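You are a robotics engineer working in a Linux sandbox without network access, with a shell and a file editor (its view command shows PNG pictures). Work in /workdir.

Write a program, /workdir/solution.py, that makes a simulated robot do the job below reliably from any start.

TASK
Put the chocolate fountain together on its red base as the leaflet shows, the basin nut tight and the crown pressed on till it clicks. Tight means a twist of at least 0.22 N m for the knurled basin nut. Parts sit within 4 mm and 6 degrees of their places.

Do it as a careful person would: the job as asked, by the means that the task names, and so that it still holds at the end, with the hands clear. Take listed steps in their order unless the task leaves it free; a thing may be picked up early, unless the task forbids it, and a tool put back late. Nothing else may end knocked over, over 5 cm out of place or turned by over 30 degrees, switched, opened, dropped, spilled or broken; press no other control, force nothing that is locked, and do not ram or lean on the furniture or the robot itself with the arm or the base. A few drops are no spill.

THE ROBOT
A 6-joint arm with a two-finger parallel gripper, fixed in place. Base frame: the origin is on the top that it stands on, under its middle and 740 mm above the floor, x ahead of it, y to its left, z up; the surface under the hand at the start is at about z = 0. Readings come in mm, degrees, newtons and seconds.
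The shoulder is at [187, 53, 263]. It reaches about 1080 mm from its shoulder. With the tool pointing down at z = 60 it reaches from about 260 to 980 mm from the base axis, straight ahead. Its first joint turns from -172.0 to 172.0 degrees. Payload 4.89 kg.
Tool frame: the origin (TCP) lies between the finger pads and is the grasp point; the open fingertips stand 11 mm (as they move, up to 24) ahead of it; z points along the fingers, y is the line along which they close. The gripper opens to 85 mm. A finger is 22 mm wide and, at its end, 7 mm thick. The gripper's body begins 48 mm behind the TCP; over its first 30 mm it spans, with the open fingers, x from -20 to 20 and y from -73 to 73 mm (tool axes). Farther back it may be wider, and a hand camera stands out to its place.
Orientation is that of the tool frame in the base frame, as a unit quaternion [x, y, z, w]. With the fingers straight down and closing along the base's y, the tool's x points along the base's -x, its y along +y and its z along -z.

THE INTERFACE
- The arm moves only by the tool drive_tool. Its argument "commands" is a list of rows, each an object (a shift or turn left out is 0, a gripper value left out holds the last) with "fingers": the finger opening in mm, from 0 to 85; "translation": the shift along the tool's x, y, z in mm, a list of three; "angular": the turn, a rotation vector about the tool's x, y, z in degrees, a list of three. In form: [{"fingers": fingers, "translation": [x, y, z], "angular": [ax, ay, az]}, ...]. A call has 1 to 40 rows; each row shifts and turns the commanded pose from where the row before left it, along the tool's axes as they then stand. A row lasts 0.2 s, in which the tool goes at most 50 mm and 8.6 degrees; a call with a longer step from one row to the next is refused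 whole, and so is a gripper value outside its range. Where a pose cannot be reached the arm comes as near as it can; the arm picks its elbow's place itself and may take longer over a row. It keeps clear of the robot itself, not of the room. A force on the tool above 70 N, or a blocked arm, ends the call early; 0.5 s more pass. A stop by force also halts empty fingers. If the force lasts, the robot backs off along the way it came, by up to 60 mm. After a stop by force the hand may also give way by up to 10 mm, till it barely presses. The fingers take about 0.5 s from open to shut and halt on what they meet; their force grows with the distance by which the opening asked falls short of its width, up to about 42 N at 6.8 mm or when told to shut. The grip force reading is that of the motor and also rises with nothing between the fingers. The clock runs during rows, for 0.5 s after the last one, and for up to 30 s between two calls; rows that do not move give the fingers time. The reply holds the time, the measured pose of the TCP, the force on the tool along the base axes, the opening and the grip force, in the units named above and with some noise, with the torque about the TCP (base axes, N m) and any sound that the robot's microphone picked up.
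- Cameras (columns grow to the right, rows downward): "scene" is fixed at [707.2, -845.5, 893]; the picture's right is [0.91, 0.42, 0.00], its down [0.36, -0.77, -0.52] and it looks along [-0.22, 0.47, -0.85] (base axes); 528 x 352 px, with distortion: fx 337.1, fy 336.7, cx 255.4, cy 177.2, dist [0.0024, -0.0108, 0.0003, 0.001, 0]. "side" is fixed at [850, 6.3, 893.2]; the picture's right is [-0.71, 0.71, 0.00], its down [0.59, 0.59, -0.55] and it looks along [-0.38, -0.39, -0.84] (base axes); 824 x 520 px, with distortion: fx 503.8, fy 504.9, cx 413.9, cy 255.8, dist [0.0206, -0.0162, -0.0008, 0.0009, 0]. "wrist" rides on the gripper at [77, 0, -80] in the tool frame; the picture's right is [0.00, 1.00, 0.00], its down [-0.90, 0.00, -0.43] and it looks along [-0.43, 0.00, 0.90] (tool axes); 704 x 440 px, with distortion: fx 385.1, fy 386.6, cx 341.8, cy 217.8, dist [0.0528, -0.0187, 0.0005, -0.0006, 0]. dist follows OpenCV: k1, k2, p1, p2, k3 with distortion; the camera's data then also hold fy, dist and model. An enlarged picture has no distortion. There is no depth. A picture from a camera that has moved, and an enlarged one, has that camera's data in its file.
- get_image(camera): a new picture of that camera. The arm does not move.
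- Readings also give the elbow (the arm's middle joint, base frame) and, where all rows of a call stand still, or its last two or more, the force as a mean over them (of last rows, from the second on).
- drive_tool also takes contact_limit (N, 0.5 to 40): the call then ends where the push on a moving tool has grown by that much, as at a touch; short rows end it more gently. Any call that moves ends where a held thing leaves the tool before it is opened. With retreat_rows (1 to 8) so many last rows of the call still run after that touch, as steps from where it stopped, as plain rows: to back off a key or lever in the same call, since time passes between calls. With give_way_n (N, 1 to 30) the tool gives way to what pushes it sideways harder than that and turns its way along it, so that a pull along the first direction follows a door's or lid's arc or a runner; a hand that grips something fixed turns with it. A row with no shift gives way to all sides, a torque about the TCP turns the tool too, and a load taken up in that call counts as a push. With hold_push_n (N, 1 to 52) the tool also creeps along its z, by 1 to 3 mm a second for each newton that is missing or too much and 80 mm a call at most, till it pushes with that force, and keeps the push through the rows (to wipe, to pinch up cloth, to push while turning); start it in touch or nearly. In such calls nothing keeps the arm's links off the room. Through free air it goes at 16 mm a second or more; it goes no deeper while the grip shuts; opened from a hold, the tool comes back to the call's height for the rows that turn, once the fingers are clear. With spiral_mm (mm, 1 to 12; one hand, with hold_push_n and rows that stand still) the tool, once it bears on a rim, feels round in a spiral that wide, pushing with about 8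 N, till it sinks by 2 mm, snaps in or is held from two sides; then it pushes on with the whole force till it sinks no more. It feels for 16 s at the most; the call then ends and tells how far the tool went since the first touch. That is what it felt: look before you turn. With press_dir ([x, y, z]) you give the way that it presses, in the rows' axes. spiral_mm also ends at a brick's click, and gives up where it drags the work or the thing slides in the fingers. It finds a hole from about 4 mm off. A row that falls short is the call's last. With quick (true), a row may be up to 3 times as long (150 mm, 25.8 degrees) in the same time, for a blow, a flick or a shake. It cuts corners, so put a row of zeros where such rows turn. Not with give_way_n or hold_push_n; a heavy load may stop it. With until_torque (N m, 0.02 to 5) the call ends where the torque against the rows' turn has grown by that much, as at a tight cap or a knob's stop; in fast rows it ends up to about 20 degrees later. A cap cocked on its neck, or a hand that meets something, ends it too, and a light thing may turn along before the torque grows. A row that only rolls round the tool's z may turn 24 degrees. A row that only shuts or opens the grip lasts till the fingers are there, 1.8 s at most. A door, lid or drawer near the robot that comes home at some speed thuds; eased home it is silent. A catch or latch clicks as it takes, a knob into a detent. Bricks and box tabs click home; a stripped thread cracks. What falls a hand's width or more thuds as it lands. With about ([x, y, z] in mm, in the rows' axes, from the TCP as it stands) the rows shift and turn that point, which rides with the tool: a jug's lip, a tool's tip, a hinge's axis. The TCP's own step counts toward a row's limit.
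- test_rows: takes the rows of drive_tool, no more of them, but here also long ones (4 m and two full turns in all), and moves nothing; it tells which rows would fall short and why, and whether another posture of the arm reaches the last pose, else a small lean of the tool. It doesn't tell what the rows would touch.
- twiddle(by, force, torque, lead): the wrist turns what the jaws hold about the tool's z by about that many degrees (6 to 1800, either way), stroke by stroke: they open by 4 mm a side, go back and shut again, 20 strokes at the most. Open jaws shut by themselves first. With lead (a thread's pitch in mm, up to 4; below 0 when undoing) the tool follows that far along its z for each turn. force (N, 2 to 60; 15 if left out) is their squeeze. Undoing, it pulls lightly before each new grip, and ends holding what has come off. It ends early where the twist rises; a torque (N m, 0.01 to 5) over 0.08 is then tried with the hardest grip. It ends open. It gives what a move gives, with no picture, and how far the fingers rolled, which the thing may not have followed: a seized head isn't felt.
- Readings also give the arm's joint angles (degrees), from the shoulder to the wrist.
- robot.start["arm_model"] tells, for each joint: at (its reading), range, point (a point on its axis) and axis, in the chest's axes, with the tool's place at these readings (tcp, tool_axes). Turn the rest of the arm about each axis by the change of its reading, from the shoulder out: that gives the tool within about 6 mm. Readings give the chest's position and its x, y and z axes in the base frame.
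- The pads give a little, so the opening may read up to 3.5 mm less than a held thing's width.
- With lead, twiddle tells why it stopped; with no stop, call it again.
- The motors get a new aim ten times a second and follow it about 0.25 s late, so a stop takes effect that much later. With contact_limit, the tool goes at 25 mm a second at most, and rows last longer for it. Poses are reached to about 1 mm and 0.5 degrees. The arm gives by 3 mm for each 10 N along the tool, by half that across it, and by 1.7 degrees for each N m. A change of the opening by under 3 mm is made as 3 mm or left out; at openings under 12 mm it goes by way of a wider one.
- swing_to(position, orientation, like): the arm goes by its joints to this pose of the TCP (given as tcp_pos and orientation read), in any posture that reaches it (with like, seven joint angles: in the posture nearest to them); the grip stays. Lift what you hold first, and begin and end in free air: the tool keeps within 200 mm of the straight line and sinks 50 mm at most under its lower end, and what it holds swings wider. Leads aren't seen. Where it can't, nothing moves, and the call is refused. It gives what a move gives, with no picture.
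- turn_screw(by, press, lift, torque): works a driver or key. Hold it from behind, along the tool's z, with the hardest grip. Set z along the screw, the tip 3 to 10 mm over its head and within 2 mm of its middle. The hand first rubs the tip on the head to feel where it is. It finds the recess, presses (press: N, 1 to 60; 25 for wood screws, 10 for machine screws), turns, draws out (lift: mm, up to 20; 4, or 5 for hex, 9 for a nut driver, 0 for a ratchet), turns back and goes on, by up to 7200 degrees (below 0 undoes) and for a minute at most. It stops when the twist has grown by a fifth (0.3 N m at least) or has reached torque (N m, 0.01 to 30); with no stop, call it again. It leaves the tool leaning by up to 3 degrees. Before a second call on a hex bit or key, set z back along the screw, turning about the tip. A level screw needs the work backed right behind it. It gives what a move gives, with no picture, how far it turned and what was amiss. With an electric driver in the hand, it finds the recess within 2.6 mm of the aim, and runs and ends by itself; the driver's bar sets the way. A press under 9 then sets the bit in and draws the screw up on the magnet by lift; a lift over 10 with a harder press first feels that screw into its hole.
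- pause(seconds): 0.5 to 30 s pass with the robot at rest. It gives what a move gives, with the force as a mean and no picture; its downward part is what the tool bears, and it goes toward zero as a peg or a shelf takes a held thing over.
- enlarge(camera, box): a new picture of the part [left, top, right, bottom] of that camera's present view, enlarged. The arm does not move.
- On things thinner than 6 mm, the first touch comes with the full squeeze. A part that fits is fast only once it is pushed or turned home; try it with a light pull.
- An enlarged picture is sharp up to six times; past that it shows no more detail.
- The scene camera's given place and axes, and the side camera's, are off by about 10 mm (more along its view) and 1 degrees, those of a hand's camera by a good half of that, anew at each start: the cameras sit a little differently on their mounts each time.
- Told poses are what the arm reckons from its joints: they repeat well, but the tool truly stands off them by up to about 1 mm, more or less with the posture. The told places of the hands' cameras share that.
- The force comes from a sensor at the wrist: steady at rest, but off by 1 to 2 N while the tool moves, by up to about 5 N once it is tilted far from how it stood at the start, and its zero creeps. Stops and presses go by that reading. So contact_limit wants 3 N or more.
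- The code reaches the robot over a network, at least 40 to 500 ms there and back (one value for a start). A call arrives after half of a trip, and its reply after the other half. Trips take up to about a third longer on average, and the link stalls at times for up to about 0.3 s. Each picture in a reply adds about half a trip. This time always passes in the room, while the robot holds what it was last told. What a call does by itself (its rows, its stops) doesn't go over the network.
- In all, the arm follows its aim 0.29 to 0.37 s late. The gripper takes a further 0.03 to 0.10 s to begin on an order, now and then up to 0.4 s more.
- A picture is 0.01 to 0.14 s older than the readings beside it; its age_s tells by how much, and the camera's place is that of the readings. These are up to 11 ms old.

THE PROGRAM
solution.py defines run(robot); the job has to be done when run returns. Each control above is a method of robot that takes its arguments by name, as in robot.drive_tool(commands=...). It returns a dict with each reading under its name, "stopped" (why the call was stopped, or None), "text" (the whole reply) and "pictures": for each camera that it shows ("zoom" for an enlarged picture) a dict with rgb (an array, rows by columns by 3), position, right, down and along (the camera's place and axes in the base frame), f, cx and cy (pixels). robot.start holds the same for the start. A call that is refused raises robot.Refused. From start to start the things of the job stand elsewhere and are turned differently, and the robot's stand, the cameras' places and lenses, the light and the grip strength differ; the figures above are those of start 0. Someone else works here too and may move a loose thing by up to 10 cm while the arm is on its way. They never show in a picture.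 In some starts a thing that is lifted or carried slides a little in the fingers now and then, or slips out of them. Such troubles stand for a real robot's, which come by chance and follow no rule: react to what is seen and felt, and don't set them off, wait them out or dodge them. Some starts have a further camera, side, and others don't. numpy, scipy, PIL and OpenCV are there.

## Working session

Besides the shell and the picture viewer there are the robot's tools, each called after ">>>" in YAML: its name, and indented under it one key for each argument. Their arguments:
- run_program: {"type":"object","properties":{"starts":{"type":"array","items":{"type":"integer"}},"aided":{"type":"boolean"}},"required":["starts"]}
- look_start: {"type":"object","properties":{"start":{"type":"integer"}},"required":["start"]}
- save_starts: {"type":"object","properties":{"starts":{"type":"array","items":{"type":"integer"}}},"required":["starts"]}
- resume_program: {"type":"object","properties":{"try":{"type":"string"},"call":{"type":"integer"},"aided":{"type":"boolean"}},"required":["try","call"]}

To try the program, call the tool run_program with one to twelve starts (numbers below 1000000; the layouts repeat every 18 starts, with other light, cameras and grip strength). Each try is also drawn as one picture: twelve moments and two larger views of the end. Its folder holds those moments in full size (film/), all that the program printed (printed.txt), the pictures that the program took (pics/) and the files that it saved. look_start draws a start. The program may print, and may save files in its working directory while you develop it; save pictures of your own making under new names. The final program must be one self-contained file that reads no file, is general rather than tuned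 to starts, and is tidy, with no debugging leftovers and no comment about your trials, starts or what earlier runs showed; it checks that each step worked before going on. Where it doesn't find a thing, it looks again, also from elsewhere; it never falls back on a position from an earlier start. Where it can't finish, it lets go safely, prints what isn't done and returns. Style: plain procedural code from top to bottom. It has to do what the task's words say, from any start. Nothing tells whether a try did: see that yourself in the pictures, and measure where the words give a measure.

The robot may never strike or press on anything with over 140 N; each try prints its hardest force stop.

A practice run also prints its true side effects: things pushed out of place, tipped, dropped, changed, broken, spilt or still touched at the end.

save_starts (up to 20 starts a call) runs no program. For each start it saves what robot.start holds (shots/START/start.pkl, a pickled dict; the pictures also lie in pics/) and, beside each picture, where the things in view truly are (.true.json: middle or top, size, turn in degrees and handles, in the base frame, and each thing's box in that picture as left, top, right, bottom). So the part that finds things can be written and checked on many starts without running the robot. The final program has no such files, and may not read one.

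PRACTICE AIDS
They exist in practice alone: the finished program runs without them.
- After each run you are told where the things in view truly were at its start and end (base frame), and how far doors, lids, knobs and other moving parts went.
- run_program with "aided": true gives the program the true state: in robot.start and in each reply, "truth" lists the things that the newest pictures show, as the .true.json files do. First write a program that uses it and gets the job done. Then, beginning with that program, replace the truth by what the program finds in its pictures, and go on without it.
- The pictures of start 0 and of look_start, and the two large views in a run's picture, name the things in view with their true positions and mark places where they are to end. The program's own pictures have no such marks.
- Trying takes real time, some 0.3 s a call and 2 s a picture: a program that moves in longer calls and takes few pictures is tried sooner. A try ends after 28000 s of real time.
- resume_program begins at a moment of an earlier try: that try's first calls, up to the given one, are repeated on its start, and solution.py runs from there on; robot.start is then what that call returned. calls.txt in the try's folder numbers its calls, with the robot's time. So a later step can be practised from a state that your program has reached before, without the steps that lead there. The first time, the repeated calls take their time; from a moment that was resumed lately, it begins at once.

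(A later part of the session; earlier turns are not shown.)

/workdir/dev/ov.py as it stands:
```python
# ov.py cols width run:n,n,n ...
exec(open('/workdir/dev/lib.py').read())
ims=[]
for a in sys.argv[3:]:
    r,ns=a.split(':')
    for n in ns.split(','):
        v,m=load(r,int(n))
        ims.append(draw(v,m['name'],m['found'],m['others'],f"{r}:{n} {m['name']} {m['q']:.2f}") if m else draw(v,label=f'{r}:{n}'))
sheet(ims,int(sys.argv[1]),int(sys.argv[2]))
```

>>> run_program:
  starts: [71,72,73,74,85,76]
  aided: true

```text
start 71: the program ran to its end; ended at 660 s after 300 calls; force stops 0; side effects: none; picture: runs/029_start71/film.png
truly, at the start (base frame, mm): fountain base middle [374.0, -471.0, 48.0], turned 80.0 degrees; fountain basin middle [428.0, -740.0, 22.0], turned 95.0 degrees; fountain auger middle [290.0, -748.0, 59.0], turned 95.0 degrees; fountain tower middle [304.0, -832.0, 72.0], turned 95.0 degrees; large fountain tier middle [310.0, -140.0, 19.0], turned 90.0 degrees; medium fountain tier middle [457.0, -274.0, 19.0], turned -103.0 degrees; small fountain tier middle [465.0, -112.0, 19.0], turned -49.0 degrees; knurled basin nut middle [290.0, -667.0, 13.0], turned 95.0 degrees; fountain crown middle [291.0, -305.0, 15.0], turned -133.0 degrees; tier draining tray middle [370.0, -195.0, 6.0], turned 90.0 degrees
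truly, at the end (base frame, mm): fountain base middle [374.0, -468.0, 48.0], turned 80.0 degrees; fountain basin middle [374.0, -469.0, 78.0], turned 81.0 degrees; fountain auger middle [374.0, -468.0, 137.0], turned 80.0 degrees; fountain tower middle [374.0, -469.0, 132.0], turned 79.0 degrees; large fountain tier middle [374.0, -469.0, 110.0], turned 95.0 degrees; medium fountain tier middle [374.0, -469.0, 142.0], turned -114.0 degrees; small fountain tier middle [374.0, -470.0, 172.0], turned -72.0 degrees; knurled basin nut middle [374.0, -468.0, 72.0], turned 115.0 degrees; fountain crown middle [374.0, -469.0, 202.0], turned -98.0 degrees; chocolate fountain leaflet middle [56.0, -500.0, 133.0], turned 87.0 degrees; basin draining tray middle [388.0, -743.0, 7.0], turned 95.0 degrees
The fountain is assembled.

start 72: the program ran to its end; ended at 597 s after 307 calls; force stops 0; side effects: none; picture: runs/029_start72/film.png
truly, at the start (base frame, mm): fountain base middle [423.0, -399.0, 48.0], turned 68.0 degrees; fountain basin middle [518.0, -663.0, 22.0], turned 86.0 degrees; fountain auger middle [381.0, -648.0, 59.0], turned 86.0 degrees; fountain tower middle [381.0, -733.0, 72.0], turned 86.0 degrees; large fountain tier middle [398.0, -67.0, 19.0], turned 91.0 degrees; medium fountain tier middle [530.0, -184.0, 19.0], turned 91.0 degrees; small fountain tier middle [516.0, -27.0, 19.0], turned -79.0 degrees; knurled basin nut middle [394.0, -569.0, 13.0], turned 86.0 degrees; fountain crown middle [413.0, -205.0, 15.0], turned -68.0 degrees; tier draining tray middle [459.0, -121.0, 6.0], turned 91.0 degrees; chocolate fountain leaflet middle [156.0, -430.0, 133.0], turned 79.0 degrees
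truly, at the end (base frame, mm): fountain base middle [422.0, -397.0, 48.0], turned 68.0 degrees; fountain basin middle [422.0, -398.0, 78.0], turned 75.0 degrees; fountain auger middle [422.0, -397.0, 137.0], turned 68.0 degrees; fountain tower middle [423.0, -396.0, 132.0], turned 81.0 degrees; large fountain tier middle [423.0, -396.0, 110.0], turned 73.0 degrees; medium fountain tier middle [423.0, -396.0, 142.0], turned 68.0 degrees; small fountain tier middle [423.0, -397.0, 172.0], turned -128.0 degrees; knurled basin nut middle [422.0, -397.0, 72.0], turned 76.0 degrees; fountain crown middle [423.0, -396.0, 202.0], turned -38.0 degrees; chocolate fountain leaflet middle [156.0, -430.0, 133.0], turned 79.0 degrees; basin draining tray middle [478.0, -660.0, 7.0], turned 86.0 degrees
The fountain is assembled.

start 73: the program ran to its end; ended at 655 s after 278 calls; force stops 0; side effects: none; picture: runs/029_start73/film.png
truly, at the start (base frame, mm): fountain base middle [495.0, -376.0, 48.0], turned 18.0 degrees; fountain basin middle [540.0, -662.0, 22.0], turned 92.0 degrees; fountain auger middle [402.0, -661.0, 59.0], turned 92.0 degrees; fountain tower middle [411.0, -745.0, 72.0], turned 92.0 degrees; large fountain tier middle [400.0, -19.0, 19.0], turned 161.0 degrees; medium fountain tier middle [537.0, -130.0, 19.0], turned 87.0 degrees; small fountain tier middle [559.0, 4.0, 19.0], turned 87.0 degrees; knurled basin nut middle [408.0, -580.0, 13.0], turned 92.0 degrees; fountain crown middle [414.0, -164.0, 15.0], turned 177.0 degrees; chocolate fountain leaflet middle [175.0, -379.0, 133.0], turned 83.0 degrees; basin draining tray middle [500.0, -663.0, 7.0], turned 92.0 degrees
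truly, at the end (base frame, mm): fountain base middle [495.0, -374.0, 48.0], turned 18.0 degrees; fountain basin middle [494.0, -374.0, 78.0], turned 93.0 degrees; fountain auger middle [495.0, -374.0, 137.0], turned 108.0 degrees; fountain tower middle [494.0, -373.0, 132.0], turned 95.0 degrees; large fountain tier middle [494.0, -373.0, 110.0], turned 149.0 degrees; medium fountain tier middle [495.0, -373.0, 142.0], turned 75.0 degrees; small fountain tier middle [495.0, -373.0, 172.0], turned 43.0 degrees; knurled basin nut middle [495.0, -374.0, 72.0], turned 95.0 degrees; fountain crown middle [494.0, -373.0, 202.0], turned -164.0 degrees; chocolate fountain leaflet middle [175.0, -379.0, 133.0], turned 83.0 degrees; basin draining tray middle [500.0, -663.0, 7.0], turned 92.0 degrees
The fountain is assembled.

start 74: the program ran to its end; ended at 608 s after 301 calls; force stops 0; side effects: none; picture: runs/029_start74/film.png
truly, at the start (base frame, mm): fountain base middle [468.0, -451.0, 48.0], turned -14.0 degrees; fountain basin middle [525.0, -698.0, 22.0], turned 99.0 degrees; fountain auger middle [388.0, -715.0, 59.0], turned 99.0 degrees; fountain tower middle [407.0, -798.0, 72.0], turned 99.0 degrees; large fountain tier middle [445.0, -105.0, 19.0], turned 89.0 degrees; medium fountain tier middle [573.0, -227.0, 19.0], turned 89.0 degrees; small fountain tier middle [590.0, -92.0, 19.0], turned 89.0 degrees; knurled basin nut middle [383.0, -635.0, 13.0], turned 99.0 degrees; fountain crown middle [404.0, -247.0, 15.0], turned -168.0 degrees; tier draining tray middle [504.0, -161.0, 6.0], turned 89.0 degrees
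truly, at the end (base frame, mm): fountain base middle [560.0, -476.0, 48.0], turned -15.0 degrees; fountain basin middle [560.0, -476.0, 78.0], turned 83.0 degrees; fountain auger middle [560.0, -476.0, 137.0], turned 74.0 degrees; fountain tower middle [559.0, -476.0, 132.0], turned 99.0 degrees; large fountain tier middle [559.0, -477.0, 110.0], turned 89.0 degrees; medium fountain tier middle [559.0, -477.0, 142.0], turned 89.0 degrees; small fountain tier middle [559.0, -476.0, 172.0], turned 59.0 degrees; knurled basin nut middle [560.0, -476.0, 72.0], turned 119.0 degrees; fountain crown middle [559.0, -476.0, 202.0], turned -123.0 degrees; basin draining tray middle [485.0, -704.0, 7.0], turned 99.0 degrees; chocolate fountain leaflet middle [179.0, -414.0, 133.0], turned 99.0 degrees
The fountain is assembled.

start 85: the program ran to its end; ended at 579 s after 300 calls; force stops 0; side effects: none; picture: runs/029_start85/film.png
truly, at the start (base frame, mm): fountain base middle [619.0, 8.0, 48.0], turned -87.0 degrees; fountain basin middle [477.0, -220.0, 22.0], turned 46.0 degrees; fountain auger middle [381.0, -120.0, 59.0], turned 46.0 degrees; fountain tower middle [326.0, -186.0, 72.0], turned 46.0 degrees; large fountain tier middle [782.0, 297.0, 19.0], turned 67.0 degrees; medium fountain tier middle [779.0, 105.0, 19.0], turned -130.0 degrees; small fountain tier middle [924.0, 193.0, 19.0], turned -57.0 degrees; knurled basin nut middle [443.0, -69.0, 13.0], turned 46.0 degrees; fountain crown middle [691.0, 189.0, 15.0], turned 49.0 degrees; chocolate fountain leaflet middle [456.0, 282.0, 133.0], turned 46.0 degrees; tier draining tray middle [796.0, 197.0, 6.0], turned 49.0 degrees
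truly, at the end (base frame, mm): fountain base middle [616.0, 10.0, 48.0], turned -87.0 degrees; fountain basin middle [616.0, 10.0, 78.0], turned 63.0 degrees; fountain auger middle [616.0, 10.0, 137.0], turned 93.0 degrees; fountain tower middle [617.0, 9.0, 132.0], turned 123.0 degrees; large fountain tier middle [616.0, 9.0, 110.0], turned 23.0 degrees; medium fountain tier middle [617.0, 9.0, 142.0], turned -157.0 degrees; small fountain tier middle [617.0, 9.0, 172.0], turned -99.0 degrees; knurled basin nut middle [616.0, 10.0, 72.0], turned 65.0 degrees; fountain crown middle [617.0, 9.0, 202.0], turned 11.0 degrees; basin draining tray middle [448.0, -192.0, 7.0], turned 46.0 degrees; chocolate fountain leaflet middle [456.0, 282.0, 133.0], turned 46.0 degrees
The fountain is assembled.

start 76: the program ran to its end; ended at 634 s after 307 calls; force stops 0; side effects: none; picture: runs/029_start76/film.png
truly, at the start (base frame, mm): fountain base middle [496.0, -412.0, 48.0], turned 124.0 degrees; fountain basin middle [515.0, -717.0, 22.0], turned 90.0 degrees; fountain auger middle [377.0, -712.0, 59.0], turned 90.0 degrees; fountain tower middle [383.0, -797.0, 72.0], turned 90.0 degrees; large fountain tier middle [402.0, -79.0, 19.0], turned 90.0 degrees; medium fountain tier middle [531.0, -200.0, 19.0], turned 90.0 degrees; small fountain tier middle [547.0, -65.0, 19.0], turned 90.0 degrees; knurled basin nut middle [384.0, -632.0, 13.0], turned 90.0 degrees; fountain crown middle [348.0, -209.0, 15.0], turned -155.0 degrees; chocolate fountain leaflet middle [169.0, -473.0, 133.0], turned 89.0 degrees; rice vinegar bottle middle [-250.0, -600.0, 320.0], turned 169.0 degrees
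truly, at the end (base frame, mm): fountain base middle [495.0, -411.0, 48.0], turned 124.0 degrees; fountain basin middle [494.0, -411.0, 78.0], turned 73.0 degrees; fountain auger middle [494.0, -411.0, 137.0], turned 124.0 degrees; fountain tower middle [494.0, -410.0, 132.0], turned 80.0 degrees; large fountain tier middle [494.0, -410.0, 109.0], turned 80.0 degrees; medium fountain tier middle [494.0, -410.0, 142.0], turned 79.0 degrees; small fountain tier middle [494.0, -410.0, 172.0], turned 80.0 degrees; knurled basin nut middle [495.0, -411.0, 72.0], turned 94.0 degrees; fountain crown middle [494.0, -410.0, 202.0], turned -103.0 degrees; chocolate fountain leaflet middle [169.0, -473.0, 133.0], turned 89.0 degrees
The fountain is assembled.
```

```bash
cd /workdir; python3 dev/summ.py 28 29 | cut -c1-165 | grep -v '^   minq' | grep -v 'find_on.*nut q 0.7' | awk '/start71.*Not done/{skip=1;next} /^=====/{skip=0} !skip' | head -70
```

```text
===== 028_start61 ['The fountain is assembled.']
===== 028_start62 ['The fountain is assembled.']
line_up 72.7 v28 basin q 0.94 [ 497.7 -444.4 114.1] ax [-2.9 1.7] yaw -0 d [ 0.4 -5.3 -5.7] | true [497.0, -443.0] z [108.0, 155.0] tilt 3 yaw 74.0
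search 91.0 v34 tower q 0.68 [ 373. -750.3 4.1] ax [-0.1 -0.1] yaw -0 d [0.4 0.2 0.4] | true [373.0, -751.0] z [4.0, 139.0] tilt 0 yaw 79.0
===== 028_start63 ['The fountain is assembled.']
===== 028_start64 ['The fountain is assembled.']
screw_n 134.1 v42 nut q 0.85 [ 412.6 -463. 76.4] ax [ 0.3 -0.1] yaw 30 d [-0.1 0.9 -3.8] | true [412.0, -463.0] z [76.0, 93.0] tilt 0 yaw 126.0
take 511.7 >> stopped in row 5: the held thing left the toolne {} [542.9, -136.1, 80.4] F [0.9, 0.9, -1.1] gap 0.0
- 514.2 = take False
===== 028_start65 ['The fountain is assembled.']
===== 028_start66 ['The fountain is assembled.']
===== 028_start67 ['The fountain is assembled.']
search 26.4 v12 nut q 0.60 [587. 329.7 1.5] ax [-0.8 0.4] yaw 0 d [ 2.5 -0.5 0.8] | true [443.0, -69.0] z [4.0, 21.0] tilt 0 yaw 46.0
line_up 353.0 v58 auger q 0.74 [617. 8.8 114.3] ax [ 0.1 -0.7] yaw -12 d [-0.9 -0.4 15.1] | true [617.0, 11.0] z [97.0, 208.0] tilt 1 yaw 94.0
===== 028_start68 ['The fountain is assembled.']
line_up 515.8 v83 medium tier q 0.96 [686.9 32. 220.6] ax [-0.9 -1.3] yaw -37 d [ 0.9 0.5 -3.6] | true [686.0, 32.0] z [218.0, 252.0] tilt 2 yaw 98.0
===== 028_start69 ['The fountain is assembled.']
===== 028_start70 ['The fountain is assembled.']
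line_up 72.8 v26 base q 0.16 [ 448.4 -404.1 1.6] ax [-0. 0.1] yaw 0 d [-3.5 2.8 1.6] | true [393.0, -439.0] z [0.0, 95.0] tilt 0 yaw -151.0
take 123.2 v43 nut q 0.00 [ 399.1 -575.4 4.3] ax [-0. -0.] yaw 0 d [0. 0. 0.] | true [399.0, -576.0] z [4.0, 21.0] tilt 0 yaw 88.0
- 125.3 = take False
take 143.0 v48 nut q 0.48 [ 399. -575.6 4.3] ax [-0.1 -0.1] yaw 0 d [-0.1 -0. 0. ] | true [399.0, -576.0] z [4.0, 21.0] tilt 0 yaw 88.0
- 145.3 = take False
find_on 371.0 v63 nut q 0.60 [ 392.3 -435.6 63.2] ax [ 0.7 -0.9] yaw -0 d [ 0.7 0.6 -1.1] | true [391.0, -436.0] z [64.0, 81.0] tilt 0 yaw 78.0
===== 028_start86 ['The fountain is assembled.']
search 124.6 v36 auger q 0.63 [ 442.9 -125.5 12.8] ax [0.3 0.7] yaw 69 d [-0. -0.9 -1.9] | true [441.0, -129.0] z [4.0, 114.0] tilt 0 yaw 42.0
take 513.7 v79 large tier q 0.98 [915.4 289.4 36.8] ax [-0.2 0.6] yaw 0 d [ 0.1 0.3 -3.2] | true [915.0, 291.0] z [35.0, 67.0] tilt 1 yaw 45.0
===== 029_start71 ['The fountain is assembled.']
slide_o 436.6 >> {'the tool went since the first touch': [-0.6, 0.8, -0.8]} [375.3, -466.3, 214.4] F [-0.3, -0.6, 4.3] gap 31.4
- 445.0 = slide_on False
===== 029_start72 ['The fountain is assembled.']
line_up 386.8 v66 nut q 0.49 [ 422.9 -397.1 64.3] ax [0. 0.] yaw 67 d [ 0. 0.3 -0. ] | true [422.0, -397.0] z [64.0, 81.0] tilt 0 yaw 76.0
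===== 029_start73 ['The fountain is assembled.']
===== 029_start74 ['The fountain is assembled.']
line_up 67.0 v26 base q 0.00 [ 468.8 -450.3 0. ] ax [0. 0.] yaw 0 d [0. 0. 0.] | true [561.0, -478.0] z [0.0, 95.0] tilt 0 yaw -15.0
===== 029_start76 ['The fountain is assembled.']
===== 029_start85 ['The fountain is assembled.']
line_up 374.2 v66 nut q 0.59 [614.1 9.4 65.6] ax [0.1 0.2] yaw 3 d [-0.4 0.1 1.3] | true [616.0, 10.0] z [64.0, 81.0] tilt 0 yaw 65.0
take 534.3 v103 crown q 0.03 [697.8 199.1 3. ] ax [-0.8 0.8] yaw 0 d [ 8.6 10.9 -1.2] | true [743.0, 169.0] z [4.0, 25.0] tilt 0 yaw 52.0
- 536.2 = take False
search 538.7 MOVED crown 58
```

```bash
cd /workdir; python3 dev/ov.py 3 520 28.67:58,12 28.70:43,48,63 28.86:36 29.72:66 29.85:66 28.62:34; grep -B3 -A12 'v58 ' runs/028_start67/log.txt | cut -c1-170; grep -B12 -A3 '= slide_on False' runs/029_start71/log.txt | cut -c1-210; grep -B2 -A16 'v43 ' runs/028_start70/log.txt | cut -c1-150
```

```text
 347.9   v56 nut q 0.85 [616.9   8.3  64. ] ax [ 0. -0.] yaw 0 d [ 0.4 -0.1 -0.3] | true [617.0, 9.0] z [64.0, 81.0] tilt 0 yaw 20.0
 347.9   follow_peg
 347.9   = follow_peg True
 353.0   v58 auger q 0.74 [617.    8.8 114.3] ax [ 0.1 -0.7] yaw -12 d [-0.9 -0.4 15.1] | true [617.0, 11.0] z [97.0, 208.0] tilt 1 yaw 94.0
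 353.0  = line_up False
 355.2  v59 auger q 0.74 [617.    8.8  99.5] ax [0.1 0.1] yaw 98 d [ -1.   -0.4 -14.7] | true [617.0, 11.0] z [97.0, 208.0] tilt 1 yaw 94.0
 355.2  line_up auger 0
 358.2   travel True [616.  41. 219.] room 30 j [  -9.   15.  108.  123.   91. -100.] gap 20.8
 359.3   v60 auger q 0.80 [616.1  38.1 118.5] ax [-0.1  1.1] yaw 92 d [-1.1 -0.2 -2.2] | true [616.0, 40.0] z [119.0, 229.0] tilt 1 yaw 91.0
 359.3   v61 nut q 0.88 [616.8   8.5  64. ] ax [-0. -0.] yaw -0 d [-0.2  0.3 -0.3] | true [617.0, 9.0] z [64.0, 81.0] tilt 0 yaw 20.0
 359.3   follow_peg
 359.3   = follow_peg True
 364.4   v63 auger q 0.74 [617.5   8.3 100.3] ax [-0.2  0. ] yaw 103 d [-0.6 -0.6  0.2] | true [617.0, 9.0] z [100.0, 211.0] tilt 0 yaw 92.0
 368.0   v64 auger q 0.76 [615.9   8.5 100.2] ax [ 0.3 -0. ] yaw 83 d [-0.8 -0.1 -0.4] | true [616.0, 9.0] z [100.0, 211.0] tilt 0 yaw 83.0
 371.7   v65 auger q 0.80 [616.5   8.4  99.6] ax [-0.1 -0. ] yaw 93 d [-0.5 -0.5 -0. ] | true [616.0, 9.0] z [100.0, 210.0] tilt 0 yaw 92.0
 371.7  = line_up True
 396.0  line_up tower 0
 401.6   travel True [ 402. -480.  351.] room 25 j [-68.  13.  90. 102.  90. -43.] gap 31.7
 402.6   v64 tower q 0.98 [ 401.2 -478.3  216.2] ax [0.3 0.1] yaw -25 d [-0.7  0.3  0.1] | true [401.0, -480.0] z [215.0, 351.0] tilt 0 yaw 71.0
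 402.6   v65 nut q 0.77 [ 374.8 -466.2   63.4] ax [-0.  -0.1] yaw 80 d [ 0.6  0.2 -0.9] | true [374.0, -468.0] z [64.0, 81.0] tilt 0 yaw 115.0
 406.3   v66 tower q 0.98 [ 375.1 -466.1  197.4] ax [-0.1 -0.2] yaw -25 d [-0.7  0.1 -0.4] | true [375.0, -468.0] z [197.0, 332.0] tilt 0 yaw 71.0
 406.3  = line_up True
 406.3  slide_on tower
 417.9   >> stopped in row 9: the force on the tool changed by as much as was asked; the commanded pose now lies on the ro {} [376.0, -466.9, 215.5] F [0.3, -0.9, 1.3] gap 31.7
 419.2   >> stopped in row 3: the force on the tool changed by as much as was asked; the commanded pose now lies on the ro {} [376.1, -467.1, 215.5] F [0.5, -0.6, 1.4] gap 31.7
 436.6   >>  {'the tool went since the first touch': [-0.6, 0.8, -0.8]} [375.3, -466.3, 214.4] F [-0.3, -0.6, 4.3] gap 31.4
 437.8   >> stopped in row 3: the force on the tool changed by as much as was asked; the commanded pose now lies on the ro {} [375.4, -465.8, 214.3] F [-0.1, -0.6, 0.8] gap 31.4
 439.0   >> stopped in row 3: the force on the tool changed by as much as was asked; the commanded pose now lies on the ro {} [375.5, -465.8, 214.3] F [0.1, -0.1, 0.9] gap 31.4
 445.0  = slide_on False
 446.0  v67 tower q 0.97 [ 374.7 -464.7  203. ] ax [0.2 0.2] yaw -25 d [-2.8  1.7  0.2] | true [375.0, -466.0] z [202.0, 338.0] tilt 0 yaw 78.0
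 446.0  line_up tower 0
 448.3   travel True [ 402. -480.  350.] room 25 j [-68.  12.  91. 104.  89. -43.] gap 31.4
 118.5   travel True [ 399. -576.   85.] room 25 j [-71.  39.  94. 133.  90. -11.] gap 59.1
 118.5   v42 nut q 0.94 [ 399.1 -575.4    4.3] ax [-0. -0.] yaw 0 d [-0.1  0.4  0.6] | true [399.0, -576.0] z [4.0, 21.0] tilt 0 yaw 88.0
 123.2   v43 nut q 0.00 [ 399.1 -575.4    4.3] ax [-0. -0.] yaw 0 d [0. 0. 0.] | true [399.0, -576.0] z [4.0, 21.0] tilt 0 yaw 88.0
 125.3  = take False
 125.3  search ['nut']
 128.4   travel True [ 355. -550.  313.] room 174 j [-72.  23.  80.  96.  97. -41.] gap 59.1
 128.4   UNSEEN tower 0
 128.4   v45 nut q 0.97 [ 399.4 -574.9    3.6] ax [0.1 0.1] yaw -0 d [ 0.4  0.2 -0.6] | true [399.0, -576.0] z [4.0, 21.0] tilt 0 yaw 88.0
 128.4   v46 auger q 0.94 [ 388.5 -654.5    3.6] ax [ 0.  -0.1] yaw 89 d [ 0.5  0.  -1. ] | true [388.0, -656.0] z [4.0, 114.0] tilt 0 yaw 88.0
 128.4  = search True
 128.4  take nut
 138.4   travel True [ 399. -575.   85.] room 24 j [-71.  39.  94. 133.  90. -11.] gap 59.1
 138.4   v47 nut q 0.92 [ 399.1 -575.6    4.3] ax [-0.  0.] yaw 0 d [-0.3 -0.6  0.8] | true [399.0, -576.0] z [4.0, 21.0] tilt 0 yaw 88.0
 143.0   v48 nut q 0.48 [ 399.  -575.6    4.3] ax [-0.1 -0.1] yaw 0 d [-0.1 -0.   0. ] | true [399.0, -576.0] z [4.0, 21.0] tilt 0 yaw 88.0
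 145.3  = take False
 145.3  search ['nut']
 148.4   travel True [ 355. -551.  313.] room 174 j [-72.  23.  80.  96.  96. -41.] gap 59.1
 148.4   UNSEEN tower 0
 148.4   v50 nut q 0.96 [ 399.4 -575.1    3.5] ax [0.  0.1] yaw 0 d [ 0.4  0.2 -0.2] | true [399.0, -576.0] z [4.0, 21.0] tilt 0 yaw 88.0
```

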